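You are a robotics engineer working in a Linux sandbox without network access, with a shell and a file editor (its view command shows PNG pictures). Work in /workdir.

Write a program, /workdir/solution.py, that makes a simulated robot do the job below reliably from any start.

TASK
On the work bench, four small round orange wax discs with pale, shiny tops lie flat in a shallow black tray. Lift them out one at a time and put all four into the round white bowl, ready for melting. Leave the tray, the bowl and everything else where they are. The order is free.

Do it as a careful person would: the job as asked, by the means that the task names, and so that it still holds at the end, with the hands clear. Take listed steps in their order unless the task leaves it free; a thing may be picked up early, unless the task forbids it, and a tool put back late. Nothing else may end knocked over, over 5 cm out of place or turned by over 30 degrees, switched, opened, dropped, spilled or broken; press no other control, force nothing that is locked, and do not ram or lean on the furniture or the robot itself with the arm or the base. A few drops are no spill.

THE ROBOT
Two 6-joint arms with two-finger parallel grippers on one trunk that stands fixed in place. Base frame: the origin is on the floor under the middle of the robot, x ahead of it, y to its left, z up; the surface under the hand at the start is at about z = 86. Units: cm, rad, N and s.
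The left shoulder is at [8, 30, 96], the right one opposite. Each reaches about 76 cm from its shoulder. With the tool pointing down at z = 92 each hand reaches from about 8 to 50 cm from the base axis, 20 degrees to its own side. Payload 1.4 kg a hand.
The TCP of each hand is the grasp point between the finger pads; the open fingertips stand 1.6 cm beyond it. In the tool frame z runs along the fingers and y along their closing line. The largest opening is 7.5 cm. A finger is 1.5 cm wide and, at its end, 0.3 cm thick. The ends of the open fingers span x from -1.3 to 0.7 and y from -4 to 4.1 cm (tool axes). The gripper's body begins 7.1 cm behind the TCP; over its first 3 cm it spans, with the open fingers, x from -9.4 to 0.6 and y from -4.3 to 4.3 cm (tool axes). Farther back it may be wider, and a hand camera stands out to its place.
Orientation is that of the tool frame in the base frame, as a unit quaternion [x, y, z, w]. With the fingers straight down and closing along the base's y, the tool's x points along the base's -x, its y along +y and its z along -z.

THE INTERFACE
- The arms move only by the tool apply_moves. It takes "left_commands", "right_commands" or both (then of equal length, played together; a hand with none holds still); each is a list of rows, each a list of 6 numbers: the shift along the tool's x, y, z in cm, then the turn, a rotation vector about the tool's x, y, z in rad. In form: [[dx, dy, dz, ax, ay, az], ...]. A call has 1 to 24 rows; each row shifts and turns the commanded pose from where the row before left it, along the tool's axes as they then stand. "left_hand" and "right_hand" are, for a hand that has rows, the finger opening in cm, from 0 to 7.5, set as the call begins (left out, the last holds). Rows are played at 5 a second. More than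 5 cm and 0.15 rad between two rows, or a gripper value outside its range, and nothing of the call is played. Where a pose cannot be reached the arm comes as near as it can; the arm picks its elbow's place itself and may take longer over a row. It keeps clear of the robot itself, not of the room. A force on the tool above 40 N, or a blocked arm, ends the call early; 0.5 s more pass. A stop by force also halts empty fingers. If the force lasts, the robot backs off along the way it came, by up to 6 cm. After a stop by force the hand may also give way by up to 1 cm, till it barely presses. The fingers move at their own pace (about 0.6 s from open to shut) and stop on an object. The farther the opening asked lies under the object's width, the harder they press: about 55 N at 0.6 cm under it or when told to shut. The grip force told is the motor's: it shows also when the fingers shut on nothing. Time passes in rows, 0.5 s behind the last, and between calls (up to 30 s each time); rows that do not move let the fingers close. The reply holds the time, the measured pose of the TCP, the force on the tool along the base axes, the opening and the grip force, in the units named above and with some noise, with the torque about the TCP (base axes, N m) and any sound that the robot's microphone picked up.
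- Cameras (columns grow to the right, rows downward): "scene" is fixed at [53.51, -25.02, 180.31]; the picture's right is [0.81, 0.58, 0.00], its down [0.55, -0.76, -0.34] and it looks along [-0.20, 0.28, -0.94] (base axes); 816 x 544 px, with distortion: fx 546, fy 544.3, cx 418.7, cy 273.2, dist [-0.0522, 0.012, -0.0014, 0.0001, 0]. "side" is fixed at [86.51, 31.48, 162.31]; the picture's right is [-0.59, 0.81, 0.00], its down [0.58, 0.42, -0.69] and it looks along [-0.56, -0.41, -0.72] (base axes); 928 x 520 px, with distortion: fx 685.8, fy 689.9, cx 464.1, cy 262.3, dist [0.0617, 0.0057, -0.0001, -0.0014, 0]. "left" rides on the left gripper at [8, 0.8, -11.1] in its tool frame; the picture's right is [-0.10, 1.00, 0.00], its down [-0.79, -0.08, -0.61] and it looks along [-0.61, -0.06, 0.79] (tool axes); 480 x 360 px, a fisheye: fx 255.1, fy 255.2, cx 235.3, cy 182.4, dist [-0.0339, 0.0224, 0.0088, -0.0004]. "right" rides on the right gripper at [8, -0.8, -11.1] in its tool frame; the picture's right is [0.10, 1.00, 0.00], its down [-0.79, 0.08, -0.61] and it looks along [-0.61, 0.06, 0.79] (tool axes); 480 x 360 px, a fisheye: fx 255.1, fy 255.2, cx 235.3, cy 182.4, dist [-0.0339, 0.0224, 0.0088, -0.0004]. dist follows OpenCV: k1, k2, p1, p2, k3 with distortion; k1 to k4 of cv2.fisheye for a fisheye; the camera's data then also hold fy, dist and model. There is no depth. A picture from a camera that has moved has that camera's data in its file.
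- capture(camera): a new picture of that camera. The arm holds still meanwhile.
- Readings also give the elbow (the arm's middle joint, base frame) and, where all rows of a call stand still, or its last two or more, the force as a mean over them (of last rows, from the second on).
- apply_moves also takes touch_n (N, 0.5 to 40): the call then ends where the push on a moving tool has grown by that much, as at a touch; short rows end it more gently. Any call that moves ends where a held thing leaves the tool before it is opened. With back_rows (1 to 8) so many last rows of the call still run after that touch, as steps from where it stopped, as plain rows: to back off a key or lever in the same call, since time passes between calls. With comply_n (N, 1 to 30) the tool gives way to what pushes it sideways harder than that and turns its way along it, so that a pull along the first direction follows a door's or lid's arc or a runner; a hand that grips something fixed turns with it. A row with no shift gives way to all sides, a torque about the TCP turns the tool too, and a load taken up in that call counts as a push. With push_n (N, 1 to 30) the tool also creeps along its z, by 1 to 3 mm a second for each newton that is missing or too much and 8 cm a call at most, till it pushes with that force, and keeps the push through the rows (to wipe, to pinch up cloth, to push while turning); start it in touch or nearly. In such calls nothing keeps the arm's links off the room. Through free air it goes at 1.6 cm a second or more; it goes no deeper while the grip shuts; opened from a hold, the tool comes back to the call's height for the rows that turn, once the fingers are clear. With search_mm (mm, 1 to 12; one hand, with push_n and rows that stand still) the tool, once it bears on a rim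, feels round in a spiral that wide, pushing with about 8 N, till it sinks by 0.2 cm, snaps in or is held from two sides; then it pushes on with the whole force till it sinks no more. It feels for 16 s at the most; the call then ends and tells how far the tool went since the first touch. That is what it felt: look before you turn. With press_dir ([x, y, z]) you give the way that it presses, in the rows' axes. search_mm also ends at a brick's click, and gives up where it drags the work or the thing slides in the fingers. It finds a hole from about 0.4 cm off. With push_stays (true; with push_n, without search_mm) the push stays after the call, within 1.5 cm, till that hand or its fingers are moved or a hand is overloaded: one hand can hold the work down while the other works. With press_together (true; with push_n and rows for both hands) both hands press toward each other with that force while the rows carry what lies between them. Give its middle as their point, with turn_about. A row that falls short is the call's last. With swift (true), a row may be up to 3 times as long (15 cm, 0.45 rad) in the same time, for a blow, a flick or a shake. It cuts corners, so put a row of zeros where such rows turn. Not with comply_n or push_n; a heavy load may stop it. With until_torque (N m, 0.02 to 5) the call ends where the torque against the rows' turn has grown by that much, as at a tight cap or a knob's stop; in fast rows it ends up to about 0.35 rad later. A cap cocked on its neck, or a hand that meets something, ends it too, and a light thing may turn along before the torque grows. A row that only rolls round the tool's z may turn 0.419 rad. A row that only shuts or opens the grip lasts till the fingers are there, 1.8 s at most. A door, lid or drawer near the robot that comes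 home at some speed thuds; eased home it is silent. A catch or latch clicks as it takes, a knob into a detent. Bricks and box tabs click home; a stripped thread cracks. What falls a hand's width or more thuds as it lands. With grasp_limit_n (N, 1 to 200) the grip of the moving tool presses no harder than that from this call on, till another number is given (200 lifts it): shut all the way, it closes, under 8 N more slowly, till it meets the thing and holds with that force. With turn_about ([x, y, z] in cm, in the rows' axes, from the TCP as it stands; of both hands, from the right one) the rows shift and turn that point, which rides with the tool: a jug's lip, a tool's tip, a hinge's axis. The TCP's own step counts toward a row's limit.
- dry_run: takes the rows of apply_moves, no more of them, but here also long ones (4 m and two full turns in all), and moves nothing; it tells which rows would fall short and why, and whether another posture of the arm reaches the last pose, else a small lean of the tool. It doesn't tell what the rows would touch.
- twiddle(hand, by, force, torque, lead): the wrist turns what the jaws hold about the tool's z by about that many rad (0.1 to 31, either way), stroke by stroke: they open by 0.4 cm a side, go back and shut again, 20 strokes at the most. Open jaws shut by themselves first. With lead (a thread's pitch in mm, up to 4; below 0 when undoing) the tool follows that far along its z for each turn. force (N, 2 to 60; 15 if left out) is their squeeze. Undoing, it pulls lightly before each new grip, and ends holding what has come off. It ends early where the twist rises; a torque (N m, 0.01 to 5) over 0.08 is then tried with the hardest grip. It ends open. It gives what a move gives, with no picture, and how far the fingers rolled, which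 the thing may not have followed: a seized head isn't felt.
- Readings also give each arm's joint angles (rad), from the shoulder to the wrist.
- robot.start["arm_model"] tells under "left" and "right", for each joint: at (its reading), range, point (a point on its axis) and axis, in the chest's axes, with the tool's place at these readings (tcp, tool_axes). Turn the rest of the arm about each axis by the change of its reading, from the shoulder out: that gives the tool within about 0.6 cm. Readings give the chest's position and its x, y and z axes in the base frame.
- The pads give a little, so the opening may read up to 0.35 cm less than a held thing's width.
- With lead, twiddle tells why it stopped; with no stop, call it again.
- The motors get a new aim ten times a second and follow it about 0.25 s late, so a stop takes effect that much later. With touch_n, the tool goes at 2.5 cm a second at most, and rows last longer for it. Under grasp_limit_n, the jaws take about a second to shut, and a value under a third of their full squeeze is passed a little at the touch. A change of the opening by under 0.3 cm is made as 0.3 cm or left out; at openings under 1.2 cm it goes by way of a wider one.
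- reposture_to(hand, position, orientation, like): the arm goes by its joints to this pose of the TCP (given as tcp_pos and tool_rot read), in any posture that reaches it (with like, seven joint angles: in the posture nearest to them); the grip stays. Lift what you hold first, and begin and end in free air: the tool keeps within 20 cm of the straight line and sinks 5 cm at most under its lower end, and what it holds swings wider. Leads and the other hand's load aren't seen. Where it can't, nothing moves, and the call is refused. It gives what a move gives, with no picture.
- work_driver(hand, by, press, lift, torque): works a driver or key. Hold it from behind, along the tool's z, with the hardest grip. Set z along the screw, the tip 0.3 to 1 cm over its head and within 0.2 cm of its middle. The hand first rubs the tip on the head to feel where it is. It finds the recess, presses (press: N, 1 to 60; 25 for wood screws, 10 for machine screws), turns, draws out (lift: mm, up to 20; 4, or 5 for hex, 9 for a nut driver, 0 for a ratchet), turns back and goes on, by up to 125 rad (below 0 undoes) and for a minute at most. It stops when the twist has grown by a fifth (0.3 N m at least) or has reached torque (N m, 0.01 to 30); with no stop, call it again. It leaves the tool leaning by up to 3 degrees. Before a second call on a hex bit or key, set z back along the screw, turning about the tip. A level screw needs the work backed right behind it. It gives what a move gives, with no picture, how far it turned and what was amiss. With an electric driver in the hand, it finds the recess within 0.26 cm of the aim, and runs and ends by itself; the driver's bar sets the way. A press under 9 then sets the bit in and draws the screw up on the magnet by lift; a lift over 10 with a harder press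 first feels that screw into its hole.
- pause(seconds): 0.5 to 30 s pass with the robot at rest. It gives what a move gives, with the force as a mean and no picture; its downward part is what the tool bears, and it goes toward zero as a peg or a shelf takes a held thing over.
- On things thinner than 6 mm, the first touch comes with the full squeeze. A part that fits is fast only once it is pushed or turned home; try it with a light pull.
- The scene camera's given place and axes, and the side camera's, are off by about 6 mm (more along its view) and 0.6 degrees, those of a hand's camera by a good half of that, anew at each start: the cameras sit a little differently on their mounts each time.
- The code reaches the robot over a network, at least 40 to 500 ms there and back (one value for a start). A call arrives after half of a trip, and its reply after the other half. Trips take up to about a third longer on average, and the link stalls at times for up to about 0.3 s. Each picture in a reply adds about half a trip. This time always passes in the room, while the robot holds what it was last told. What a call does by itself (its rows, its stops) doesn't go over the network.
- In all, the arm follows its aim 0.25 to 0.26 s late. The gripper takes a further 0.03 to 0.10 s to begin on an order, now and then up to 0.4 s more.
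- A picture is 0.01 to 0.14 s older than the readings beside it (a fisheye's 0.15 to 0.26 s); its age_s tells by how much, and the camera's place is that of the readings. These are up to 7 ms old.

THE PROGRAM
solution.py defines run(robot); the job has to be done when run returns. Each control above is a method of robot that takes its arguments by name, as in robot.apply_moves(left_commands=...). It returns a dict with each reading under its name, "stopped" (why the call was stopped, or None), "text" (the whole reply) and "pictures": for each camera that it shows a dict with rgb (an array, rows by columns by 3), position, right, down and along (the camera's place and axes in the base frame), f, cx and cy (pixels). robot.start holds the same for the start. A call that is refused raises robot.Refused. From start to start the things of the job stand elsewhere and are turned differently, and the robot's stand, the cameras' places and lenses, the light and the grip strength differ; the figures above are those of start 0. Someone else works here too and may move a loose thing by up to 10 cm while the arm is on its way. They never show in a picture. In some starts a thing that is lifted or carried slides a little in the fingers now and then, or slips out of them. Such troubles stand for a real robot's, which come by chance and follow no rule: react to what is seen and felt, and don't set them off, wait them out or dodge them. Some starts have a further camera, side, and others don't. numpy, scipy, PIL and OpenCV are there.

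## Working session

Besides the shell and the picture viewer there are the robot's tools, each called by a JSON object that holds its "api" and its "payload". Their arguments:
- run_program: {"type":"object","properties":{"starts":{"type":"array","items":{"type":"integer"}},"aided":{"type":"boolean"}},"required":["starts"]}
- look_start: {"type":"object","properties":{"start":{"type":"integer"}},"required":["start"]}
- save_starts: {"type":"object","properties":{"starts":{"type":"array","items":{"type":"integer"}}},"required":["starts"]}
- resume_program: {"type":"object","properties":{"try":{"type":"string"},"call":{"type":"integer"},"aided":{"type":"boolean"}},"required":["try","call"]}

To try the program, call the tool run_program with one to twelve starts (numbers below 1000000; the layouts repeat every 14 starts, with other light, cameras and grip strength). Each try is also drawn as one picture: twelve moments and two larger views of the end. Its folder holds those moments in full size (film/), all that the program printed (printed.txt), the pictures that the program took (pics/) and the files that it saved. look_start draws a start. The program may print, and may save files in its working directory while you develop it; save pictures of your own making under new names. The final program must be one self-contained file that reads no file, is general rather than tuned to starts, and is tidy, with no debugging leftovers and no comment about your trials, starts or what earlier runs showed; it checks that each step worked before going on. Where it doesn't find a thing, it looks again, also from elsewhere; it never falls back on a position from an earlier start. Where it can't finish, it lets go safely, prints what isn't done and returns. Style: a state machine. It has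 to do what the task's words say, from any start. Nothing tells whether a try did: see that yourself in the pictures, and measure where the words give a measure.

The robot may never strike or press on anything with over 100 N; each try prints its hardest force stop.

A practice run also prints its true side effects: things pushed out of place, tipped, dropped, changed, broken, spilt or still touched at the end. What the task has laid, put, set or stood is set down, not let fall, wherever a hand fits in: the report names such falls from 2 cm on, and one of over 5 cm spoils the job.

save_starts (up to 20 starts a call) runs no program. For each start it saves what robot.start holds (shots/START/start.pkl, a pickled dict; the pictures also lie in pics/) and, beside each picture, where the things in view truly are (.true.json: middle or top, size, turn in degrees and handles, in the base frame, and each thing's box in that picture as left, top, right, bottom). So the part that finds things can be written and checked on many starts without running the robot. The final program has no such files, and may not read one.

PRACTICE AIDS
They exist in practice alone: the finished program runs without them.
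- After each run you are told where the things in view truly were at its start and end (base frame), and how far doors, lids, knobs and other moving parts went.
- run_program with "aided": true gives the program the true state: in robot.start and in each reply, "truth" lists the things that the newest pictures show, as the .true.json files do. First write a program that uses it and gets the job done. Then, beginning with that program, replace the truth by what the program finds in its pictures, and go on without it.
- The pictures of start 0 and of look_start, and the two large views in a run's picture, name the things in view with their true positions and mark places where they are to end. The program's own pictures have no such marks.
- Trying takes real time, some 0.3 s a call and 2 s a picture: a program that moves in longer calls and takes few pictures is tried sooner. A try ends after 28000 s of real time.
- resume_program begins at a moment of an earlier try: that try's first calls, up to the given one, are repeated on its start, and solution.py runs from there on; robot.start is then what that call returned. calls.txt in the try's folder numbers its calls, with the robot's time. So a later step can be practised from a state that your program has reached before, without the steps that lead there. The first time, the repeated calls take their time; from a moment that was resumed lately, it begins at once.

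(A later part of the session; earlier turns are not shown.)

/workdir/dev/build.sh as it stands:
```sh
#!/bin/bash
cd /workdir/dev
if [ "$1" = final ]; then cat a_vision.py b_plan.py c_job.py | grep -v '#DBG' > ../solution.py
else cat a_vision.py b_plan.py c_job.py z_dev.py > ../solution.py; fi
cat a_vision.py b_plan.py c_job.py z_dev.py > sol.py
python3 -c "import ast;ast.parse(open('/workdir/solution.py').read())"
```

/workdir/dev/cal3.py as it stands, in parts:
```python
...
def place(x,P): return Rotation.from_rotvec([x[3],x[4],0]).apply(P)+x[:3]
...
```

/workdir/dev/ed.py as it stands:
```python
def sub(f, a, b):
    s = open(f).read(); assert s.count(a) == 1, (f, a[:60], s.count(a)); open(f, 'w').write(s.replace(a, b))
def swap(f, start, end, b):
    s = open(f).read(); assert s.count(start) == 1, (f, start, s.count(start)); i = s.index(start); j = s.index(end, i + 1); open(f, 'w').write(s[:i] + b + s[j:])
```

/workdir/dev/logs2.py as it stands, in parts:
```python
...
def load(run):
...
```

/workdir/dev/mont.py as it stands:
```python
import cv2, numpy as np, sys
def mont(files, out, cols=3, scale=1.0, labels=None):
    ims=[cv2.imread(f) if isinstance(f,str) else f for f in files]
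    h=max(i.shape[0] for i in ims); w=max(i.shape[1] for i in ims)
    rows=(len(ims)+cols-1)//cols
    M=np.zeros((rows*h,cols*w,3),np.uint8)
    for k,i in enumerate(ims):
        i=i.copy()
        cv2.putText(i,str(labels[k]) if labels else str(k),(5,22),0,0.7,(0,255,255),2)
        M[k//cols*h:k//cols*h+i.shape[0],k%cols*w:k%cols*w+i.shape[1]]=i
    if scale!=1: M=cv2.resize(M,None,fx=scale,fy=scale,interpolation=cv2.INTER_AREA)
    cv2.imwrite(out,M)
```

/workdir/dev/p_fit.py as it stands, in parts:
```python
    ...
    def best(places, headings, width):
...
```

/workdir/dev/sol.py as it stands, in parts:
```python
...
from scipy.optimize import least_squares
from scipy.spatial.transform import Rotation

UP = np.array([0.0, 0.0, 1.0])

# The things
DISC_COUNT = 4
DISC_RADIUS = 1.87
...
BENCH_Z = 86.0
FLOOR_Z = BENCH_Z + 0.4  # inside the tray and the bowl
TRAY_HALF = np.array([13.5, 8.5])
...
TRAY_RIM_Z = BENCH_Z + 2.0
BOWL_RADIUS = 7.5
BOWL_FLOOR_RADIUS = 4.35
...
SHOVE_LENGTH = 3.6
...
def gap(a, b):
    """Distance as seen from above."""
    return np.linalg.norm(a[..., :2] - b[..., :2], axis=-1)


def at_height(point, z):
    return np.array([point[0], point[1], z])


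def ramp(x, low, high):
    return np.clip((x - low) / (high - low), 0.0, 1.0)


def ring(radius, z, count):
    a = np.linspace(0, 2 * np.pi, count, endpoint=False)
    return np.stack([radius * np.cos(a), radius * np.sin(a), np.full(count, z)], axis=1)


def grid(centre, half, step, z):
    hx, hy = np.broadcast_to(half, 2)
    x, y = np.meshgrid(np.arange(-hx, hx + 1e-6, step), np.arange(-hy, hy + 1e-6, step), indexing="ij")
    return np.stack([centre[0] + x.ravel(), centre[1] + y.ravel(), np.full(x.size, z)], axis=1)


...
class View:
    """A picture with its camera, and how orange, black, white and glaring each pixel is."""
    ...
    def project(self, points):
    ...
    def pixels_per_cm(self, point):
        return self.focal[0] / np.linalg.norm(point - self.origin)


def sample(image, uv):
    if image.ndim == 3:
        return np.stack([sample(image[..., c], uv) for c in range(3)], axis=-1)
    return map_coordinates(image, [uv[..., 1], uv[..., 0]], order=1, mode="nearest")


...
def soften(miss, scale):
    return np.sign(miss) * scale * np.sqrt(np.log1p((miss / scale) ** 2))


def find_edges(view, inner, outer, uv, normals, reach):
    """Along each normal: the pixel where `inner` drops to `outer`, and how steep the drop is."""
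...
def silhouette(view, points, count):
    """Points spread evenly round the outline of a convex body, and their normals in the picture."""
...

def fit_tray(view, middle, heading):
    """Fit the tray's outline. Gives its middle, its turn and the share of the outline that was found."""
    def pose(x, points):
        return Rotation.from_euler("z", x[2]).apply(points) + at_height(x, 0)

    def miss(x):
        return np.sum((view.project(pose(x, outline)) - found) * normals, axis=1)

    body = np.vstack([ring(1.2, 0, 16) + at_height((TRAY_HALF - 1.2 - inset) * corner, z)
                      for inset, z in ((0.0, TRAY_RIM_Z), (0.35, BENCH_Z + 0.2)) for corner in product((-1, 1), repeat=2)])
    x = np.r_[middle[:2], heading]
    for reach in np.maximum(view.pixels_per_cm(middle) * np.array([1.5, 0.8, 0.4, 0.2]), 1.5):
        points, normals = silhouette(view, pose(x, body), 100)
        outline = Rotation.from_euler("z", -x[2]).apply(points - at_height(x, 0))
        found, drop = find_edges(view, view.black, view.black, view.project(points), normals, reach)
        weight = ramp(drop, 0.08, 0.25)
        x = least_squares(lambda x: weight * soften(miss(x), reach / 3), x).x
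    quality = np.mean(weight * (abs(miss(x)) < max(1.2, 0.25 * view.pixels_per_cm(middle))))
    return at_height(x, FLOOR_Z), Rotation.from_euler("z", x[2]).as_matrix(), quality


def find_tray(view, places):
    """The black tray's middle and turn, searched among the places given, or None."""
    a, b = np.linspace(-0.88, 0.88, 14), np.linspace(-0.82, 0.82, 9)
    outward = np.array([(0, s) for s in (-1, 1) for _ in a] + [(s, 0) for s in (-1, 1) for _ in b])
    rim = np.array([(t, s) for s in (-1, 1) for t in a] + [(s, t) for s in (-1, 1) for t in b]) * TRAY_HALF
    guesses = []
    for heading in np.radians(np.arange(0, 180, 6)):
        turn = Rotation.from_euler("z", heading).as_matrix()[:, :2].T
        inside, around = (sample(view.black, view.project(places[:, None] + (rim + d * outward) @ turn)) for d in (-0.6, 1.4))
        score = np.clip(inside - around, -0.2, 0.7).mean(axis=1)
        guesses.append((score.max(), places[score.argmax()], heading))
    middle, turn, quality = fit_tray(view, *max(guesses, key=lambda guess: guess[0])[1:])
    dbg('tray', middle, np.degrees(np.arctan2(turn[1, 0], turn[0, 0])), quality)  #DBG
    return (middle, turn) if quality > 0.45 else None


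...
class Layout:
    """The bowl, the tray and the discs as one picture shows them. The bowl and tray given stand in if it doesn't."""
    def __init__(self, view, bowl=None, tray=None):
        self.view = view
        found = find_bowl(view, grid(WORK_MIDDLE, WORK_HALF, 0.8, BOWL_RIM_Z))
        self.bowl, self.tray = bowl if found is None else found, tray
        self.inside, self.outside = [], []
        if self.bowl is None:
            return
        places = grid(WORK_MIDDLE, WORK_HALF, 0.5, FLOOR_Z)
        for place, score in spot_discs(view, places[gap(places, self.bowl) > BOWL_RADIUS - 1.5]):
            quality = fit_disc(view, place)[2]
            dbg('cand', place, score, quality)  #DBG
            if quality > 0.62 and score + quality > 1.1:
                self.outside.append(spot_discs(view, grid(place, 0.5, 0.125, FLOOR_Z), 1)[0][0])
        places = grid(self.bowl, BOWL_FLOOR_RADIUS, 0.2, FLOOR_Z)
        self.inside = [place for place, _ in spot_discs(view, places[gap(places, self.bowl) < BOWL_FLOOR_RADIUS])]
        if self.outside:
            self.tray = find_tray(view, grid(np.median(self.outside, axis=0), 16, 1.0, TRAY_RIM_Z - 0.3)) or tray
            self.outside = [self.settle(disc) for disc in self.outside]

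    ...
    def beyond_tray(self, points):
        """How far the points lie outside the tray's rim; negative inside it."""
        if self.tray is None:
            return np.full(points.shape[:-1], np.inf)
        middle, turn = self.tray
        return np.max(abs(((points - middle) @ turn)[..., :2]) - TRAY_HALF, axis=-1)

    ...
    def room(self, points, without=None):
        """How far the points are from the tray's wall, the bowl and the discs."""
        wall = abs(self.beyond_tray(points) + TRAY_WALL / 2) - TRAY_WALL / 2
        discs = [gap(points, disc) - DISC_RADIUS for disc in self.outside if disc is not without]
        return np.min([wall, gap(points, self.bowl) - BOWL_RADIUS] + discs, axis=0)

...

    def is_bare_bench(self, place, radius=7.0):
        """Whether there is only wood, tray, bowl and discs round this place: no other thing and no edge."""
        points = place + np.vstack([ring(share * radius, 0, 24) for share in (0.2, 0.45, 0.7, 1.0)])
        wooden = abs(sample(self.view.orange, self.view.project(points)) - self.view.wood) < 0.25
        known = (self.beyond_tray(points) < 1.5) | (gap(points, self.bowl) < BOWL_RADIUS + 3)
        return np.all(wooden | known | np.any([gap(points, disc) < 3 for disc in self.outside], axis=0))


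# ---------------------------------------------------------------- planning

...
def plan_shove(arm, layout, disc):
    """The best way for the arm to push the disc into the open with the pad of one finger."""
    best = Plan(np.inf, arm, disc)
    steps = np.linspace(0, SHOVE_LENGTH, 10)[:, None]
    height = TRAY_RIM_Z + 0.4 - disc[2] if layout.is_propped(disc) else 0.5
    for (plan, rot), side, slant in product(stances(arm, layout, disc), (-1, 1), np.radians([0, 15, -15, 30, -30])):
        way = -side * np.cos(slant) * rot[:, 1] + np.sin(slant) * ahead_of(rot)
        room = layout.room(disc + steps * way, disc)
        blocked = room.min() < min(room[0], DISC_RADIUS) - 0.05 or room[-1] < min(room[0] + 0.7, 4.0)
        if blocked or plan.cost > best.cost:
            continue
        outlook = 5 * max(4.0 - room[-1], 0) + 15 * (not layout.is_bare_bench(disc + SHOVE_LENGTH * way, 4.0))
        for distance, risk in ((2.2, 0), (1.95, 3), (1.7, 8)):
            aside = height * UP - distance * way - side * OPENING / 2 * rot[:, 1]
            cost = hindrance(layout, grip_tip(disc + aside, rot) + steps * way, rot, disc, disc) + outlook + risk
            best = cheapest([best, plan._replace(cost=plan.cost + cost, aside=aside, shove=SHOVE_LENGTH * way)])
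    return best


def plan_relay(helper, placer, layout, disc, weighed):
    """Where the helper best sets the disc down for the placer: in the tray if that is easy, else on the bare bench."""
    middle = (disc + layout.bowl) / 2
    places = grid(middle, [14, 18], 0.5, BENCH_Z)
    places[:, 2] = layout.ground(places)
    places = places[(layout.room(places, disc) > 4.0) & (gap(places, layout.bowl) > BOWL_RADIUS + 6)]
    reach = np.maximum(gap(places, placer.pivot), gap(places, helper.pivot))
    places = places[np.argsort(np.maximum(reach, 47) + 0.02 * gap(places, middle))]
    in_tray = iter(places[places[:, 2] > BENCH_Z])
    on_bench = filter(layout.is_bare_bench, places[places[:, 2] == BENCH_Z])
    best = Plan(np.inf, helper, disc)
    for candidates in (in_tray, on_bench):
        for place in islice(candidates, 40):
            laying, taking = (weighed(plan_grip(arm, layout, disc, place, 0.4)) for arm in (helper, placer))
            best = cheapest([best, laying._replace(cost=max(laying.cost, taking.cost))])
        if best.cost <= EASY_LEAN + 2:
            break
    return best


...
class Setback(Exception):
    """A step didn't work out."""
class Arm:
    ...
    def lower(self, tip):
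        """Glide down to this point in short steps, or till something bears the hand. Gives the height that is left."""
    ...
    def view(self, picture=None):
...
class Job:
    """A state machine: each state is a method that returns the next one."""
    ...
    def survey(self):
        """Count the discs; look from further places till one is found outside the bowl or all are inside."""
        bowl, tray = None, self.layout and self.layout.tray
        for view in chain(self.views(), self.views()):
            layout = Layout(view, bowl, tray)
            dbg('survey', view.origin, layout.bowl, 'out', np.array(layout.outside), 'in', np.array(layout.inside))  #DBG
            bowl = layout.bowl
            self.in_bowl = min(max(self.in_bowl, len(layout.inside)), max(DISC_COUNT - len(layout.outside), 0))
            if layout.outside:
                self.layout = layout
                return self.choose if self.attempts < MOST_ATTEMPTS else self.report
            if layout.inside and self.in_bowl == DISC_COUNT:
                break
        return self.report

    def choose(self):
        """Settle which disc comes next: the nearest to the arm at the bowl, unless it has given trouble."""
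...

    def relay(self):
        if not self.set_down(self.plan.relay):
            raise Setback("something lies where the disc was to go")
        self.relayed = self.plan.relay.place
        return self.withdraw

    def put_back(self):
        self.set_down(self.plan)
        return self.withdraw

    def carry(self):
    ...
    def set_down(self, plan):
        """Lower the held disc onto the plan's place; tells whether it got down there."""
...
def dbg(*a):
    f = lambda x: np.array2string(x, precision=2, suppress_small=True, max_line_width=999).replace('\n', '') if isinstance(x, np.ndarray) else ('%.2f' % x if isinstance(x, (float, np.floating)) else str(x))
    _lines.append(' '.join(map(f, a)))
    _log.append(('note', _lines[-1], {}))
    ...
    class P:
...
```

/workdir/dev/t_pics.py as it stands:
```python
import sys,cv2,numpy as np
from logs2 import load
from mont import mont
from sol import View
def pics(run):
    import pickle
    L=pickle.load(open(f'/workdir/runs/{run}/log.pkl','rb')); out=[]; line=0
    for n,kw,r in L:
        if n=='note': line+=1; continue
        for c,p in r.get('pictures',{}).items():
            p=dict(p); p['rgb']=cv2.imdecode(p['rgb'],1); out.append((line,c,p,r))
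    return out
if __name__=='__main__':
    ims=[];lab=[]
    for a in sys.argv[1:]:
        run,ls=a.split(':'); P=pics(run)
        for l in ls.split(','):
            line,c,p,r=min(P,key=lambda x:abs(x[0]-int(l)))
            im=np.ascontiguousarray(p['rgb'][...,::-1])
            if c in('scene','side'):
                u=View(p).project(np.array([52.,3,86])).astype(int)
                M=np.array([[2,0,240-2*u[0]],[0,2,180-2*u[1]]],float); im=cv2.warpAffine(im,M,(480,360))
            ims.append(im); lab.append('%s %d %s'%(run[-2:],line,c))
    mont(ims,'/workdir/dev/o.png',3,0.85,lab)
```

View /workdir/dev/o.png

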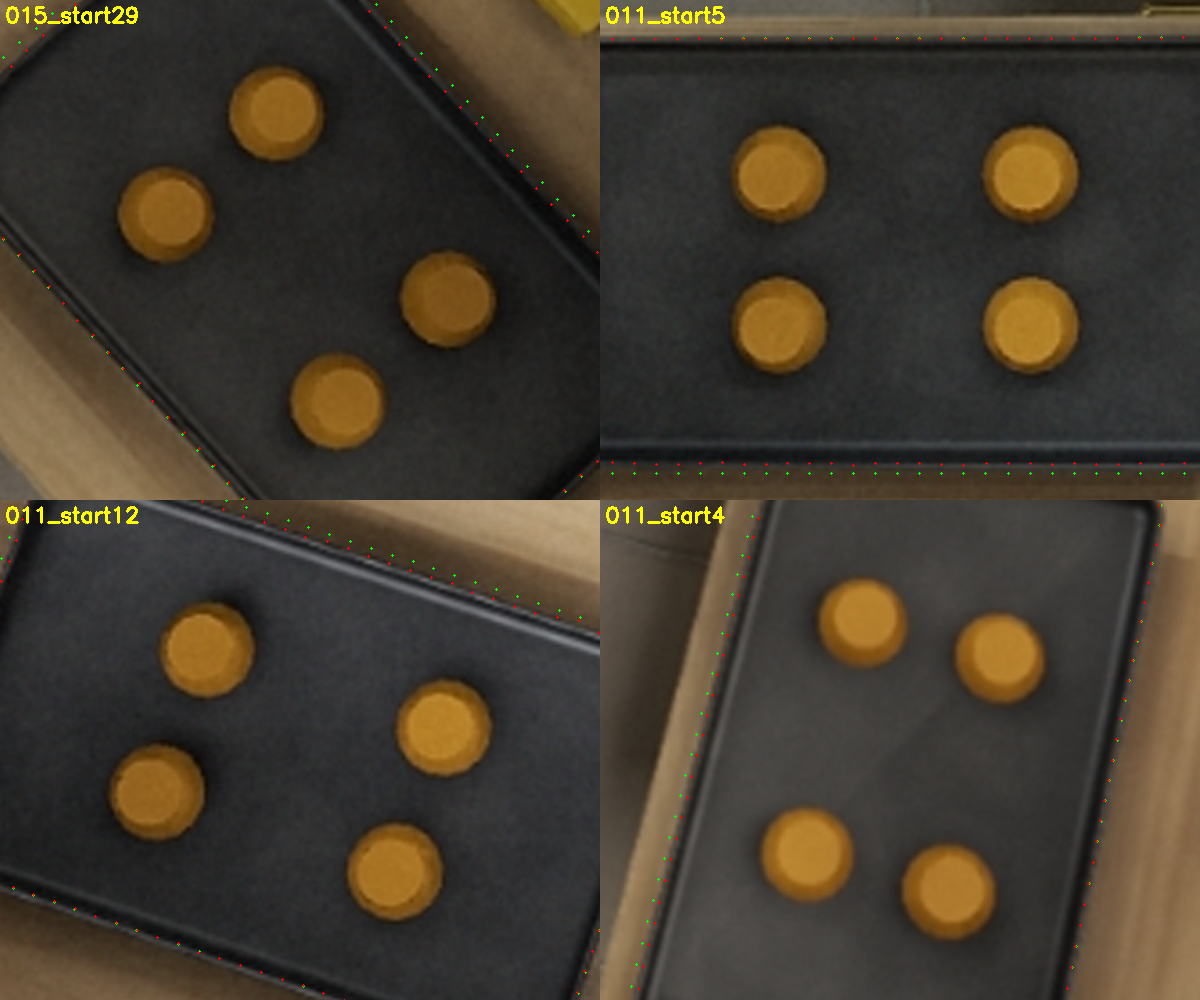

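```bash
cd /workdir/dev; mkdir -p old/v13; cp a_vision.py b_plan.py c_job.py old/v13/; python3 - <<'E'
from ed import *
sub('a_vision.py','from scipy.spatial.transform import Rotation','from scipy.spatial import ConvexHull\nfrom scipy.spatial.transform import Rotation')
swap('a_vision.py','def fit_tray(','def find_tray(','''def fit_tray(view, middle, heading):
    """Fit the tray's outline. Gives its middle, its turn and the share of the outline that was found."""
    def pose(x, points):
        return Rotation.from_euler("z", x[2]).apply(points * [x[3], x[3], 1]) + at_height(x, 0)

    def miss(x):
        return np.sum((view.project(pose(x, outline)) - found) * normals, axis=1)

    body = np.vstack([ring(1.2, 0, 16) + at_height((TRAY_HALF - 1.2 - inset) * corner, z)
                      for inset, z in ((0.0, TRAY_RIM_Z), (0.35, BENCH_Z + 0.2)) for corner in CORNERS])
    x = np.r_[middle[:2], heading, 1.0]  # the last is a scale, since the camera's distance is known only roughly
    for reach in np.maximum(view.pixels_per_cm(middle) * np.array([1.5, 0.8, 0.4, 0.2]), 1.5):
        points, normals = silhouette(view, pose(x, body), 100)
        outline = Rotation.from_euler("z", -x[2]).apply(points - at_height(x, 0)) / [x[3], x[3], 1]
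        found, drop = find_edges(view, view.black, view.black, view.project(points), normals, reach)
        weight = ramp(drop, 0.08, 0.25)
        x = least_squares(lambda x: np.r_[weight * soften(miss(x), reach / 3), (x[3] - 1) / 0.01], x).x
    quality = np.mean(weight * (abs(miss(x)) < max(1.2, 0.25 * view.pixels_per_cm(middle))))
    dbg('scale', 100 * x[3])  #DBG
    return at_height(x, FLOOR_Z), Rotation.from_euler("z", x[2]).as_matrix(), quality


''')
sub('a_vision.py','UP = np.array([0.0, 0.0, 1.0])\n','UP = np.array([0.0, 0.0, 1.0])\nCORNERS = np.array([(-1, -1), (-1, 1), (1, -1), (1, 1)])\n')
sub('b_plan.py','''            self.tray = find_tray(view, grid(np.median(self.outside, axis=0), 16, 1.0, TRAY_RIM_Z - 0.3)) or tray
''','''            near = tray[0] if tray else np.median(self.outside, axis=0)
            self.tray = find_tray(view, grid(near, 16, 1.0, TRAY_RIM_Z - 0.3)) or tray
''')
swap('b_plan.py','    def is_bare_bench(','# ---------------------------------------------------------------- planning','''    def inland(self, points):
        """How far the points lie within the outline round the tray and the bowl's foot, where the bench surely is."""
        middle, turn = self.tray
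        feet = np.vstack([middle + (CORNERS * TRAY_HALF) @ turn[:, :2].T, self.bowl + ring(BOWL_FLOOR_RADIUS, 0, 12)])
        sides = ConvexHull(feet[:, :2]).equations
        return -np.max(points[..., :2] @ sides[:, :2].T + sides[:, 2], axis=-1)

    def is_bare(self, place, radius=7.0):
        """Whether there is no other thing round this place than the tray, the bowl and the discs."""
        points = place + np.vstack([ring(share * radius, 0, 24) for share in (0.2, 0.45, 0.7, 1.0)])
        wooden = abs(sample(self.view.orange, self.view.project(points)) - self.view.wood) < 0.25
        known = (self.beyond_tray(points) < 1.5) | (gap(points, self.bowl) < BOWL_RADIUS + 3) | (self.inland(points) < -1)
        return np.all(wooden | known | np.any([gap(points, disc) < 3 for disc in self.outside], axis=0))


''')
sub('b_plan.py','''        blocked = room.min() < min(room[0], DISC_RADIUS) - 0.05 or room[-1] < min(room[0] + 0.7, 4.0)
        if blocked or plan.cost > best.cost:
            continue
        outlook = 5 * max(4.0 - room[-1], 0) + 15 * (not layout.is_bare_bench(disc + SHOVE_LENGTH * way, 4.0))
''','''        blocked = room.min() < min(room[0], DISC_RADIUS) - 0.05 or room[-1] < min(room[0] + 0.7, 4.0)
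        end = disc + SHOVE_LENGTH * way
        if blocked or plan.cost > best.cost or layout.inland(end) < min(layout.inland(disc), DISC_RADIUS):
            continue
        outlook = 5 * max(4.0 - room[-1], 0) + 15 * (not layout.is_bare(end, 4.0))
''')
sub('b_plan.py','''    places = places[(layout.room(places, disc) > 4.0) & (gap(places, layout.bowl) > BOWL_RADIUS + 6)]
''','''    places = places[(layout.room(places, disc) > 4.0) & (gap(places, layout.bowl) > BOWL_RADIUS + 6)]
    places = places[layout.inland(places) > DISC_RADIUS]
''')
sub('b_plan.py','filter(layout.is_bare_bench,','filter(layout.is_bare,')
sub('c_job.py','''            if layout.outside:
                self.layout = layout
''','''            if layout.outside and layout.tray:
                self.layout = layout
''')
swap('c_job.py','    def relay(self):','    def put_back(','''    def relay(self):
        """Set the disc down for the other arm; on the bench, only once the hand has felt that it is borne."""
        arm, plan = self.arm, self.plan.relay
        if not self.set_down(plan) or plan.place[2] == BENCH_Z and arm.lower(arm.tip - 2 * UP) < 1.0:
            self.failed.append(plan)
            raise Setback("there is no level ground where the disc was to go")
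        self.relayed = plan.place
        return self.withdraw

''')
E
./build.sh; cat > t_plan.py <<'E'
from sol import *
import sol,pickle,time,sys,json
from multiprocessing import Pool
np.set_printoptions(precision=1,suppress=True,linewidth=200)
EDGE=[39,39,44,39,39,39,39,39,39,34,34,34,44,34]
def one(s):
    st=pickle.load(open(f'../shots/{s}/start.pkl','rb'))
    class Rb: start=st
    j=Job(Rb()); t=time.time()
    j.layout=L=Layout(View(st['pictures']['scene'])); t1=time.time()-t
    q=[l for l in sol._lines if l.startswith('tray')][-1].split()[-1]; sc=[l for l in sol._lines if l.startswith('scale')][-1].split()[-1]
    out=[];tm=0
    if len(L.outside)!=4: out.append('N%d'%len(L.outside))
    while L.outside and L.tray:
        t=time.time(); j.choose(); p=j.plan; tm=max(tm,time.time()-t)
        rest=[d for d in L.outside if d is not p.place]
        if p.shove is not None:
            out.append('S'); L.outside=rest+[p.place+p.shove]
        elif p.relay:
            out.append('R%d>%s'%(p.cost,'B%.0f'%(p.relay.place[0]-EDGE[s%14]) if p.relay.place[2]<86.2 else 'T'))
            L.outside=rest+[p.relay.place]; j.relayed=p.relay.place
        else:
            out.append('L%d'%(p.cost)); L.outside=rest
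        if len(out)>10: break
    return '%d q%s s%s t%.1f %.1f  %s'%(s,q,sc,t1,tm,' '.join(out))
if __name__=='__main__':
    with Pool(2) as P:
        for r in P.imap(one,range(int(sys.argv[1]),int(sys.argv[2]))): print(r)
E
OMP_NUM_THREADS=1 python3 t_plan.py 0 40
```

```text
0 q0.84 s99.11 t1.3 0.1  R7>T L27 R18>T L27 R7>T L27 R13>T L28
1 q0.92 s99.54 t1.4 0.1  R11>T L26 R22>T L26 R7>T L26 R16>T L26
2 q0.84 s99.79 t0.7 0.5  R16>B7 L21 R28>B7 L21 R12>B7 L21 R24>B7 L21
3 q1.00 s99.49 t0.8 0.1  L22 R16>T L15 R7>T L15 R9>T L15
4 q0.89 s98.66 t1.0 0.1  L21 R15>T L15 R7>T L15 R8>T L15
5 q1.00 s98.38 t1.5 0.2  L14 L24 L28 R14>T L12
6 q0.85 s98.48 t1.3 0.1  R10>T L23 R21>T L23 R7>T L23 R15>T L23
7 q0.92 s99.17 t1.3 0.1  L27 R22>T L20 R7>T L20 R14>T L20
8 q0.90 s99.51 t1.3 0.1  R13>T L24 R24>T L24 R7>T L24 R18>T L24
9 q1.00 s98.97 t1.4 0.1  L22 R13>T L14 R7>T L15 R7>T L15
10 q0.93 s98.94 t1.3 0.1  L8 L17 L23 R7>T L7
11 q1.00 s99.34 t1.2 0.1  L22 R16>T L14 R7>T L14 R8>T L14
12 q0.98 s98.60 t1.3 0.1  R21>T L29 R33>T L29 R14>T L29 R26>T L29
13 q1.00 s99.08 t1.0 0.0  L7 L15 L21 R7>T L7
14 q0.89 s99.35 t0.8 0.1  R7>T L29 R18>T L29 R7>T L29 R13>T L29
15 q0.88 s98.14 t0.6 0.1  R12>T L23 R23>T L23 R7>T L23 R17>T L23
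16 q0.75 s100.47 t0.8 0.2  R17>B7 L22 R29>B7 L21 R12>B7 L22 R25>B7 L21
17 q0.99 s99.49 t0.9 0.1  L23 R16>T L16 R7>T L16 R9>T L16
18 q0.81 s99.51 t1.3 0.1  L22 R17>T L15 R7>T L15 R8>T L15
19 q1.00 s99.67 t1.2 0.1  L16 L25 R7>T L11 R11>T L11
20 q0.99 s98.73 t1.5 0.1  R11>T L23 R22>T L23 R7>T L23 R16>T L23
21 q0.74 s99.26 t1.2 0.1  L28 R25>T L21 R7>T L21 R18>T L21
22 q0.81 s101.54 t1.4 0.1  R13>T L25 R24>T L25 R7>T L25 R18>T L25
23 q0.99 s99.89 t1.0 0.1  L21 R13>T L15 R7>T L15 R7>T L15
24 q1.00 s98.57 t1.2 0.1  L7 L15 L21 R7>T L7
25 q0.99 s99.45 t1.5 0.1  L20 R15>T L13 R7>T L13 R7>T L13
26 q0.97 s98.25 t1.2 0.5  R24>T L32 R35>T L32 R18>T L32 R29>T L32
27 q1.00 s99.86 t1.0 0.0  L11 L21 L27 R7>T L7
28 q0.91 s97.89 t0.9 0.1  R7>T L29 R17>T L29 R7>T L28 R12>T L28
29 q0.91 s98.07 t1.6 0.2  R9>T L24 R21>T L24 R7>T L24 R14>T L24
30 q0.90 s98.81 t1.1 0.3  R14>B5 L18 R25>B5 L18 R8>B5 L18 R21>B5 L18
31 q1.00 s100.40 t1.1 0.1  L23 R16>T L16 R7>T L16 R8>T L16
32 q0.88 s98.83 t1.7 0.1  L23 R16>T L16 R7>T L16 R8>T L16
33 q1.00 s97.72 t1.2 0.1  L15 L25 R7>T L9 R10>T L9
34 q0.89 s99.38 t1.3 0.1  R10>T L26 R21>T L26 R7>T L26 R15>T L26
35 q0.95 s98.87 t1.0 0.1  R10>T L23 R22>T L23 R7>T L23 R15>T L23
36 q0.92 s98.87 t1.1 0.1  R13>T L22 R24>T L22 R7>T L22 R17>T L22
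37 q1.00 s99.92 t1.5 0.1  L22 R15>T L16 R7>T L16 R7>T L16
38 q1.00 s99.35 t1.0 0.1  L8 L17 L23 R7>T L7
39 q0.94 s99.40 t0.8 0.0  L23 R15>T L15 R7>T L15 R7>T L15
```

{"api": "run_program", "payload": {"starts": [16,30,26,21], "aided": true}}

```text
start 16: the program ran to its end; ended at 413 s after 216 calls; force stops 0; side effects: none; picture: runs/016_start16/film.png
truly, at the start (base frame, cm): wax disc middle [55.0, -22.7, 87.2], turned 90.0 degrees; washing bowl middle [52.5, 18.8, 89.1], turned -169.0 degrees; wax disc middle [55.0, -12.7, 87.2], turned 90.0 degrees; wax disc middle [61.0, -22.7, 87.2], turned 90.0 degrees; wax disc middle [61.0, -12.7, 87.2], turned 90.0 degrees; makeup tray middle [58.0, -17.7, 87.0], turned 90.0 degrees; cleaning cloth middle [55.7, 48.2, 86.3], its own corners [[65.0, 41.6, 86.3], [62.2, 57.1, 86.3], [46.7, 54.6, 86.3], [49.5, 39.1, 86.4]], 100% lying open; tablet drawer middle [62.5, -43.6, 72.8], slid to 0.0 (shut 0.0, open 33.0); battery drawer middle [62.5, 51.2, 72.8], slid to 0.0 (shut 0.0, open 33.0); comb middle [74.0, 21.3, 86.2], turned -94.0 degrees; pill crusher lever middle [77.0, -36.7, 95.6], turned to -75.0 degrees (shut -75.0, open 0.0); dental drawer middle [62.5, 3.5, 72.8], slid to 0.0 (shut 0.0, open 33.0); pill crusher middle [77.0, -40.5, 88.1], turned 0.0 degrees; saline bottle middle [78.0, -24.0, 91.4], turned -90.0 degrees; water jug middle [77.0, 40.3, 92.3], turned 90.0 degrees; saline bottle cap middle [78.0, -24.0, 96.3], turned -90.0 degrees
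truly, at the end (base frame, cm): wax disc middle [52.9, 21.2, 88.0], turned 131.0 degrees; washing bowl middle [52.5, 18.8, 89.1], turned -169.0 degrees; wax disc middle [54.9, 18.2, 87.2], turned 125.0 degrees; wax disc middle [51.6, 16.4, 87.2], turned 130.0 degrees; wax disc middle [50.5, 20.0, 87.2], turned 121.0 degrees; cleaning cloth middle [55.7, 48.2, 86.3], its own corners [[65.0, 41.6, 86.3], [62.2, 57.1, 86.3], [46.7, 54.6, 86.3], [49.5, 39.1, 86.4]], 100% lying open; makeup tray middle [58.2, -18.2, 87.0], turned 90.0 degrees; folded glasses middle [60.0, 66.0, 88.1], turned -100.0 degrees; tablet drawer middle [62.5, -43.6, 72.8], slid to 0.0 (shut 0.0, open 33.0); battery drawer middle [62.5, 51.2, 72.8], slid to 0.0 (shut 0.0, open 33.0)
truly, parts that move: tablet drawer slides from 0 (shut) to 330 (open) mm: 0 at the start, 0 to 0 on the way, 0 at the end; battery drawer slides from 0 (shut) to 330 (open) mm: 0 at the start, 0 to 0 on the way, 0 at the end; pill crusher lever turns from -75 (shut) to 0 (open) degrees: -75 at the start, -75 to -75 on the way, -75 at the end; dental drawer slides from 0 (shut) to 330 (open) mm: 0 at the start, 0 to 0 on the way, 0 at the end; battery tester slider slides from 0 (shut) to 14 (open) mm: -0 at the start, -0 to -0 on the way, -0 at the end
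Setback in approach: the disc is not where it was
Done: all discs are in the bowl.
attempts 9

start 30: the program ran to its end; ended at 406 s after 211 calls; force stops 0; side effects: none; picture: runs/016_start30/film.png
truly, at the start (base frame, cm): wax disc middle [55.0, -22.7, 87.2], turned 90.0 degrees; washing bowl middle [52.5, 18.8, 89.1], turned -169.0 degrees; wax disc middle [55.0, -12.7, 87.2], turned 90.0 degrees; wax disc middle [61.0, -22.7, 87.2], turned 90.0 degrees; wax disc middle [61.0, -12.7, 87.2], turned 90.0 degrees; makeup tray middle [58.0, -17.7, 87.0], turned 90.0 degrees; cleaning cloth middle [55.7, 48.2, 86.3], its own corners [[65.0, 41.6, 86.3], [62.2, 57.1, 86.3], [46.7, 54.6, 86.3], [49.5, 39.1, 86.4]], 100% lying open; tablet drawer middle [62.5, -43.6, 72.8], slid to 0.0 (shut 0.0, open 33.0); battery drawer middle [62.5, 51.2, 72.8], slid to 0.0 (shut 0.0, open 33.0); comb middle [74.0, 21.3, 86.2], turned -94.0 degrees; dental drawer middle [62.5, 3.5, 72.8], slid to 0.0 (shut 0.0, open 33.0); pill crusher lever middle [77.0, -36.7, 95.6], turned to -75.0 degrees (shut -75.0, open 0.0); pill crusher middle [77.0, -40.5, 88.1], turned 0.0 degrees; saline bottle middle [78.0, -24.0, 91.4], turned -90.0 degrees; water jug middle [77.0, 40.3, 92.3], turned 90.0 degrees; saline bottle cap middle [78.0, -24.0, 96.3], turned -90.0 degrees
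truly, at the end (base frame, cm): wax disc middle [50.8, 16.8, 87.7], turned 135.0 degrees; washing bowl middle [52.5, 18.8, 89.1], turned -169.0 degrees; wax disc middle [54.7, 18.1, 87.2], turned 125.0 degrees; wax disc middle [53.0, 21.5, 88.0], turned 133.0 degrees; wax disc middle [50.6, 20.1, 87.2], turned 126.0 degrees; cleaning cloth middle [55.7, 48.2, 86.3], its own corners [[65.0, 41.6, 86.3], [62.2, 57.1, 86.3], [46.7, 54.6, 86.3], [49.5, 39.1, 86.4]], 100% lying open; makeup tray middle [58.3, -18.1, 87.0], turned 89.0 degrees; folded glasses middle [60.0, 66.0, 88.1], turned -100.0 degrees; tablet drawer middle [62.5, -43.6, 72.8], slid to 0.0 (shut 0.0, open 33.0); battery drawer middle [62.5, 51.2, 72.8], slid to 0.0 (shut 0.0, open 33.0)
truly, parts that move: tablet drawer slides from 0 (shut) to 330 (open) mm: 0 at the start, 0 to 0 on the way, 0 at the end; battery drawer slides from 0 (shut) to 330 (open) mm: 0 at the start, 0 to 0 on the way, 0 at the end; dental drawer slides from 0 (shut) to 330 (open) mm: 0 at the start, 0 to 0 on the way, 0 at the end; pill crusher lever turns from -75 (shut) to 0 (open) degrees: -75 at the start, -75 to -75 on the way, -75 at the end; battery tester slider slides from 0 (shut) to 14 (open) mm: -0 at the start, -0 to -0 on the way, -0 at the end
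Done: all discs are in the bowl.
attempts 8

start 26: the program ran to its end; ended at 423 s after 209 calls; force stops 0; side effects: none; picture: runs/016_start26/film.png
truly, at the start (base frame, cm): wax disc middle [55.0, -17.2, 87.2], turned 90.0 degrees; washing bowl middle [55.5, 21.0, 89.1], turned 155.0 degrees; wax disc middle [55.0, -7.2, 87.2], turned 90.0 degrees; wax disc middle [61.0, -17.2, 87.2], turned 90.0 degrees; wax disc middle [61.0, -7.2, 87.2], turned 90.0 degrees; makeup tray middle [58.0, -12.2, 87.0], turned 90.0 degrees; cleaning cloth middle [55.7, 53.2, 86.3], its own corners [[65.0, 46.6, 86.3], [62.2, 62.1, 86.3], [46.7, 59.6, 86.3], [49.5, 44.1, 86.4]], 100% lying open; tablet drawer middle [62.5, -38.6, 72.8], slid to 0.0 (shut 0.0, open 33.0); comb middle [74.0, 26.8, 86.2], turned -94.0 degrees; dental drawer middle [62.5, 8.5, 72.8], slid to 0.0 (shut 0.0, open 33.0); pill crusher middle [77.0, -35.5, 88.1], turned 0.0 degrees; pill crusher lever middle [77.0, -31.7, 95.6], turned to -75.0 degrees (shut -75.0, open 0.0); battery drawer middle [62.5, 56.2, 72.8], slid to 0.0 (shut 0.0, open 33.0); tablet middle [74.2, -47.3, 86.7], turned -90.0 degrees; saline bottle middle [78.0, -19.0, 91.4], turned -90.0 degrees; tablet middle [74.2, -50.5, 86.7], turned -90.0 degrees
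truly, at the end (base frame, cm): wax disc middle [54.9, 18.6, 87.2], turned 126.0 degrees; washing bowl middle [55.5, 21.0, 89.1], turned 155.0 degrees; wax disc middle [53.3, 22.2, 87.2], turned 127.0 degrees; wax disc middle [55.4, 23.3, 88.1], turned 121.0 degrees; wax disc middle [57.8, 21.1, 87.2], turned 122.0 degrees; cleaning cloth middle [55.7, 53.2, 86.3], its own corners [[65.0, 46.6, 86.3], [62.2, 62.1, 86.3], [46.7, 59.6, 86.3], [49.5, 44.1, 86.4]], 100% lying open; makeup tray middle [58.1, -12.8, 87.0], turned 90.0 degrees; tablet drawer middle [62.5, -38.6, 72.8], slid to 0.0 (shut 0.0, open 33.0); folded glasses middle [60.0, 71.0, 88.1], turned -100.0 degrees; second tuesday morning lid middle [51.3, -77.4, 88.1], turned to -0.0 degrees (shut 0.0, open 115.0); battery drawer middle [62.5, 56.2, 72.8], slid to 0.0 (shut 0.0, open 33.0)
truly, parts that move: tablet drawer slides from 0 (shut) to 330 (open) mm: 0 at the start, 0 to 0 on the way, 0 at the end; dental drawer slides from 0 (shut) to 330 (open) mm: 0 at the start, 0 to 0 on the way, 0 at the end; pill crusher lever turns from -75 (shut) to 0 (open) degrees: -75 at the start, -75 to -75 on the way, -75 at the end; battery drawer slides from 0 (shut) to 330 (open) mm: 0 at the start, 0 to 0 on the way, 0 at the end; battery tester slider slides from 0 (shut) to 14 (open) mm: -0 at the start, -0 to -0 on the way, -0 at the end; second monday morning lid turns from 0 (shut) to 115 (open) degrees: -0 at the start, -0 to -0 on the way, -0 at the end; second tuesday morning lid turns from 0 (shut) to 115 (open) degrees: -0 at the start, -0 to -0 on the way, -0 at the end
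Setback in approach: the disc is not where it was
Done: all discs are in the bowl.
attempts 9

start 21: the program ran to its end; ended at 302 s after 179 calls; force stops 0; side effects: none; picture: runs/016_start21/film.png
truly, at the start (base frame, cm): wax disc middle [50.0, -17.4, 87.2], turned 90.0 degrees; washing bowl middle [48.9, 22.8, 89.1], turned -79.0 degrees; wax disc middle [50.0, -7.4, 87.2], turned 90.0 degrees; wax disc middle [56.0, -17.4, 87.2], turned 90.0 degrees; wax disc middle [56.0, -7.4, 87.2], turned 90.0 degrees; makeup tray middle [53.0, -12.4, 87.0], turned 90.0 degrees; tablet drawer middle [57.5, -38.6, 72.8], slid to 0.0 (shut 0.0, open 33.0); cleaning cloth middle [50.7, 53.2, 86.3], its own corners [[60.0, 46.6, 86.3], [57.2, 62.1, 86.3], [41.7, 59.6, 86.3], [44.5, 44.1, 86.4]], 100% lying open; pill crusher middle [72.0, -35.5, 88.1], turned 0.0 degrees; pill crusher lever middle [72.0, -31.7, 95.6], turned to -75.0 degrees (shut -75.0, open 0.0); tablet middle [69.2, -47.3, 86.7], turned -90.0 degrees; saline bottle middle [73.0, -19.0, 91.4], turned -90.0 degrees; tablet middle [69.2, -50.5, 86.7], turned -90.0 degrees; saline bottle cap middle [73.0, -19.0, 96.3], turned -90.0 degrees; tablet middle [72.8, -47.3, 86.7], turned -90.0 degrees; tablet dish middle [71.0, -50.5, 86.6], turned -90.0 degrees
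truly, at the end (base frame, cm): wax disc middle [47.9, 20.5, 87.2], turned 137.0 degrees; washing bowl middle [48.9, 22.8, 89.1], turned -79.0 degrees; wax disc middle [51.3, 22.0, 87.2], turned 122.0 degrees; wax disc middle [50.2, 25.2, 87.7], turned 153.0 degrees; wax disc middle [46.8, 24.2, 87.2], turned 129.0 degrees; cleaning cloth middle [50.7, 53.2, 86.3], its own corners [[60.0, 46.6, 86.3], [57.2, 62.1, 86.3], [41.7, 59.6, 86.3], [44.5, 44.1, 86.4]], 100% lying open; makeup tray middle [53.2, -13.2, 87.0], turned 90.0 degrees; tablet drawer middle [57.5, -38.6, 72.8], slid to 0.0 (shut 0.0, open 33.0); second monday morning lid middle [46.1, -74.6, 88.1], turned to -0.0 degrees (shut 0.0, open 115.0); folded glasses middle [55.0, 71.0, 88.1], turned -100.0 degrees; tablet middle [69.2, -47.3, 86.7], turned -90.0 degrees; second tuesday morning lid middle [46.3, -77.4, 88.1], turned to -0.0 degrees (shut 0.0, open 115.0); tablet middle [69.2, -50.5, 86.7], turned -90.0 degrees; pill crusher lever middle [72.0, -31.7, 95.6], turned to -75.0 degrees (shut -75.0, open 0.0); comb middle [69.0, 26.6, 86.2], turned -94.0 degrees; water jug middle [72.0, 45.6, 92.3], turned 90.0 degrees
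truly, parts that move: tablet drawer slides from 0 (shut) to 330 (open) mm: 0 at the start, 0 to 0 on the way, 0 at the end; pill crusher lever turns from -75 (shut) to 0 (open) degrees: -75 at the start, -75 to -75 on the way, -75 at the end; battery tester slider slides from 0 (shut) to 14 (open) mm: -0 at the start, -0 to -0 on the way, -0 at the end; second monday morning lid turns from 0 (shut) to 115 (open) degrees: -0 at the start, -0 to -0 on the way, -0 at the end; battery drawer slides from 0 (shut) to 330 (open) mm: 0 at the start, 0 to 0 on the way, 0 at the end; second tuesday morning lid turns from 0 (shut) to 115 (open) degrees: -0 at the start, -0 to -0 on the way, -0 at the end; dental drawer slides from 0 (shut) to 330 (open) mm: 0 at the start, 0 to 0 on the way, 0 at the end
Done: all discs are in the bowl.
attempts 7
```

```bash
cd /workdir/dev; python3 t_sum2.py $(cd ../runs; ls -d 016_*)
```

```text
== 016_start16

24 r [55.0,-12.7,87.2] b31.6 19.0 0 room 4.0 lean 8 >B dz-0.0 | l19 w3.67 dz0.2 BLK
76 l [50.9,0.9,86.8] b18.0 22.0 0 room 5.0 lean 8 q.79 dz-0.1 | l22 w3.67 BOWL dz0.2
140 r [61.0,-12.8,87.2] b32.7 30.0 0 room 5.4 lean 8 >B
162 r [54.4,-11.1,87.2] b30.0 18.0 0 room 4.4 lean 8 >B dz-0.1 | l19 w3.71 dz0.1 BLK
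214 l [51.1,-0.4,86.8] b19.3 22.0 0 room 3.9 lean 8 q.76 dz0.0 | l21 w3.67 BOWL dz0.0
278 r [55.1,-22.9,87.2] b41.8 15.0 0 room 4.0 lean 8 >B dz-0.0 | l14 w3.67 dz-0.0 BLK
331 l [50.8,-0.4,86.8] b19.3 19.0 0 room 4.2 lean 8 q.80 dz-0.1 | l21 w3.67 BOWL dz-0.1
394 r [61.2,-23.0,87.2] b42.7 26.0 0 room 5.3 lean 8 >B dz-0.0 | l25 w3.67 dz0.1 BLK
445 l [51.5,-0.8,86.8] b19.6 21.0 0 room 3.8 lean 8 dz-0.2 | l23 w3.67 BOWL dz-0.2
== 016_start21

21 l [50.0,-7.4,87.2] b30.2 29.0 0 room 4.1 lean 8 dz-0.1 | l29 w3.68 BOWL dz0.1
80 r [56.0,-7.4,87.2] b31.0 26.0 0 room 4.9 lean 8 >T dz0.0 | l26 w3.66 dz0.2
127 l [49.2,-3.4,87.2] b26.2 19.0 0 room 4.1 lean 8 dz-0.1 | l22 w3.66 BOWL dz0.1
185 r [50.0,-17.6,87.2] b40.4 9.0 0 room 4.0 lean 8 >T dz-0.1 | l6 w3.68 dz-0.1
232 l [48.6,-4.3,87.2] b27.1 19.0 0 room 3.9 lean 8 dz-0.1 | l22 w3.68 BOWL dz0.1
289 r [56.1,-17.8,87.2] b41.2 21.0 0 room 5.0 lean 8 >T dz-0.0 | l19 w3.68 dz0.1
335 l [49.0,-4.1,87.2] b26.9 19.0 0 room 4.1 lean 8 dz-0.1 | l22 w3.68 BOWL dz0.2
== 016_start26

22 r [55.0,-7.2,87.2] b28.2 25.0 0 room 4.0 lean 8 >T
45 r [61.0,-7.2,87.2] b28.7 37.0 0 room 3.8 lean 8 >T dz-0.1 | l36 w3.71 dz-0.1
94 l [54.3,-3.5,87.2] b24.5 33.0 0 room 4.4 lean 8 dz-0.1 | l31 w3.67 BOWL dz-0.0
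154 r [58.6,-12.5,87.2] b33.6 30.0 0 room 3.5 lean 8 >T dz-0.0 | l27 w3.67 dz0.2
202 l [54.0,-3.6,87.2] b24.6 30.0 0 room 4.1 lean 8 dz-0.0 | l31 w3.64 BOWL dz0.0
260 r [55.1,-17.4,87.2] b38.4 21.0 0 room 4.1 lean 8 >T dz-0.1 | l17 w3.67 dz0.2
307 l [53.9,-4.2,87.2] b25.3 30.0 0 room 4.0 lean 8 dz0.0 | l30 w3.67 BOWL dz0.0
365 r [61.1,-17.6,87.2] b39.0 33.0 0 room 5.1 lean 8 >T dz0.0 | l29 w3.67 dz-0.0
408 l [54.1,-4.3,87.2] b25.3 30.0 0 room 4.3 lean 8 dz0.0 | l32 w3.71 BOWL dz0.2
== 016_start30

25 r [55.0,-12.7,87.2] b31.6 15.0 0 room 4.0 lean 8 >B dz0.0 | l17 w3.67 dz0.1 BLK
79 l [51.0,-0.1,86.8] b19.0 20.0 0 room 4.0 lean 8 q.83 q.72 dz-0.1 | l23 w3.70 BOWL dz0.1
147 r [61.0,-12.8,87.2] b32.7 24.0 0 room 5.2 lean 8 >B dz0.0 | l29 w3.67 dz-0.1 BLK
198 l [51.4,-0.4,86.8] b19.2 18.0 0 room 3.5 lean 8 q.72 q.71 dz0.1 | l24 w3.70 BOWL dz-0.1
263 r [55.2,-22.7,87.2] b41.6 8.0 0 room 4.1 lean 8 >B dz-0.0 | l11 w3.67 dz0.2 BLK
315 l [50.9,-0.7,86.8] b19.6 17.6 0 room 3.4 lean 8 q.77 q.69 dz0.0 | l23 w3.65 BOWL dz0.2
380 r [61.2,-22.8,87.2] b42.5 20.0 0 room 5.2 lean 8 >B dz0.0 | l24 w3.67 dz0.2 BLK
432 l [51.4,-0.6,86.8] b19.4 18.0 0 room 3.7 lean 8 q.80 q.76 dz-0.0 | l23 w3.65 BOWL dz-0.2
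```

```bash
cd /workdir/dev; cat t_ov.py; cat t_flip.py; grep -n -E '^(disc|cand|choose)' ../runs/016_start30/trace.txt | sed -n '1,200p' | awk -F: '$1>300 && $1<345' | cut -c1-150
```

```text
import sys,re,numpy as np,cv2,sol
from sol import *
from t_pics import pics
from mont import mont
ims=[]
for a in sys.argv[1:]:
    run,ls=a.split(':'); P=pics(run); L=open(f'../runs/{run}/trace.txt').read().split('\n')
    for l in map(int,ls.split(',')):
        exp=np.array(re.search(r'\[([^\]]*)\]',L[l]).group(1).split(),float)
        line,c,p,r=[x for x in P if x[0]>l][0]; v=View(p)
        best=max((fit_disc(v,exp+[dx,dy,dz],UPTURNED_DISC) for dx in(-.8,0,.8) for dy in(-.8,0,.8) for dz in (-.5,.5)),key=lambda f:f[2])
        u=v.project(best[0]+0.8*UP); print(run,l,best[0].round(1),np.degrees(best[1][:2]).round(1),round(best[2],2),v.smooth[int(u[1])+5,int(u[0])].round(),'wood',round(v.wood,2),[round(s,2) for _,s in spot_discs(v,grid(exp,4,.25,exp[2]))])
        M=np.array([[4,0,150-4*u[0]],[0,4,150-4*u[1]]]); im=cv2.warpAffine(np.ascontiguousarray(p['rgb'][...,::-1]),M,(300,300),flags=cv2.INTER_CUBIC)
        pts,_=silhouette(v,Rotation.from_rotvec(np.cross(UP,best[1])).apply(UPTURNED_DISC)+best[0],40)
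        for q in v.project(pts)@M[:,:2].T+M[:,2]: cv2.circle(im,tuple(q.round().astype(int)),1,(255,0,0),-1)
        ims.append(im)
mont(ims,'o.png',4)
import sys,re,time,numpy as np
import sol
from t_pics import pics
def vec(s): return np.array(s.split(),float)
for a in sys.argv[1:]:
    run,ls=a.split(':'); P=pics(run); L=open(f'../runs/{run}/trace.txt').read().split('\n')
    for l in map(int,ls.split(',')):
        exp=vec(re.search(r'\[([^\]]*)\]',L[l]).group(1))
        line,c,p,r=[x for x in P if x[0]>l][0]
        v=sol.View(p); sol._lines.clear(); t=time.time()
        f=sol.find_disc(v,exp,3.5)
        print(run[-2:],l,line,'%.1fs'%(time.time()-t),'OK' if f else 'NONE',' | '.join(re.sub(r'\s+',' ',re.sub(r'(\d\.\d)\d(?=.*\])',r'\1',x[4:])) for x in sol._lines if x.startswith('fit')))
306:cand [ 59.  -22.5  86.4] 1.10 0.98
307:cand [49.  -1.  86.4] 0.65 0.95
308:cand [ 71.  -10.5  86.4] 0.26 0.34
309:cand [ 71.  -17.   86.4] 0.23 0.39
310:cand [ 76.  -17.   86.4] 0.23 0.31
311:cand [70.5 -1.  86.4] 0.22 0.22
316:choose left [48.88 -0.88 86.  ] 17.66 0 room 3.44 lean 8   
323:disc [51.4  -2.26 86.87] d [ 2.53 -1.39  0.87] axis [-0.84  1.21] q 0.87
329:disc [51.24 -1.93 87.02] d [-0.08  0.21  0.22] axis [ 0.73 -1.58] q 0.77
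336:disc [51.31 -2.1  86.96] d [ 0.03 -0.07 -0.07] axis [0.18 0.4 ] q 0.69
```

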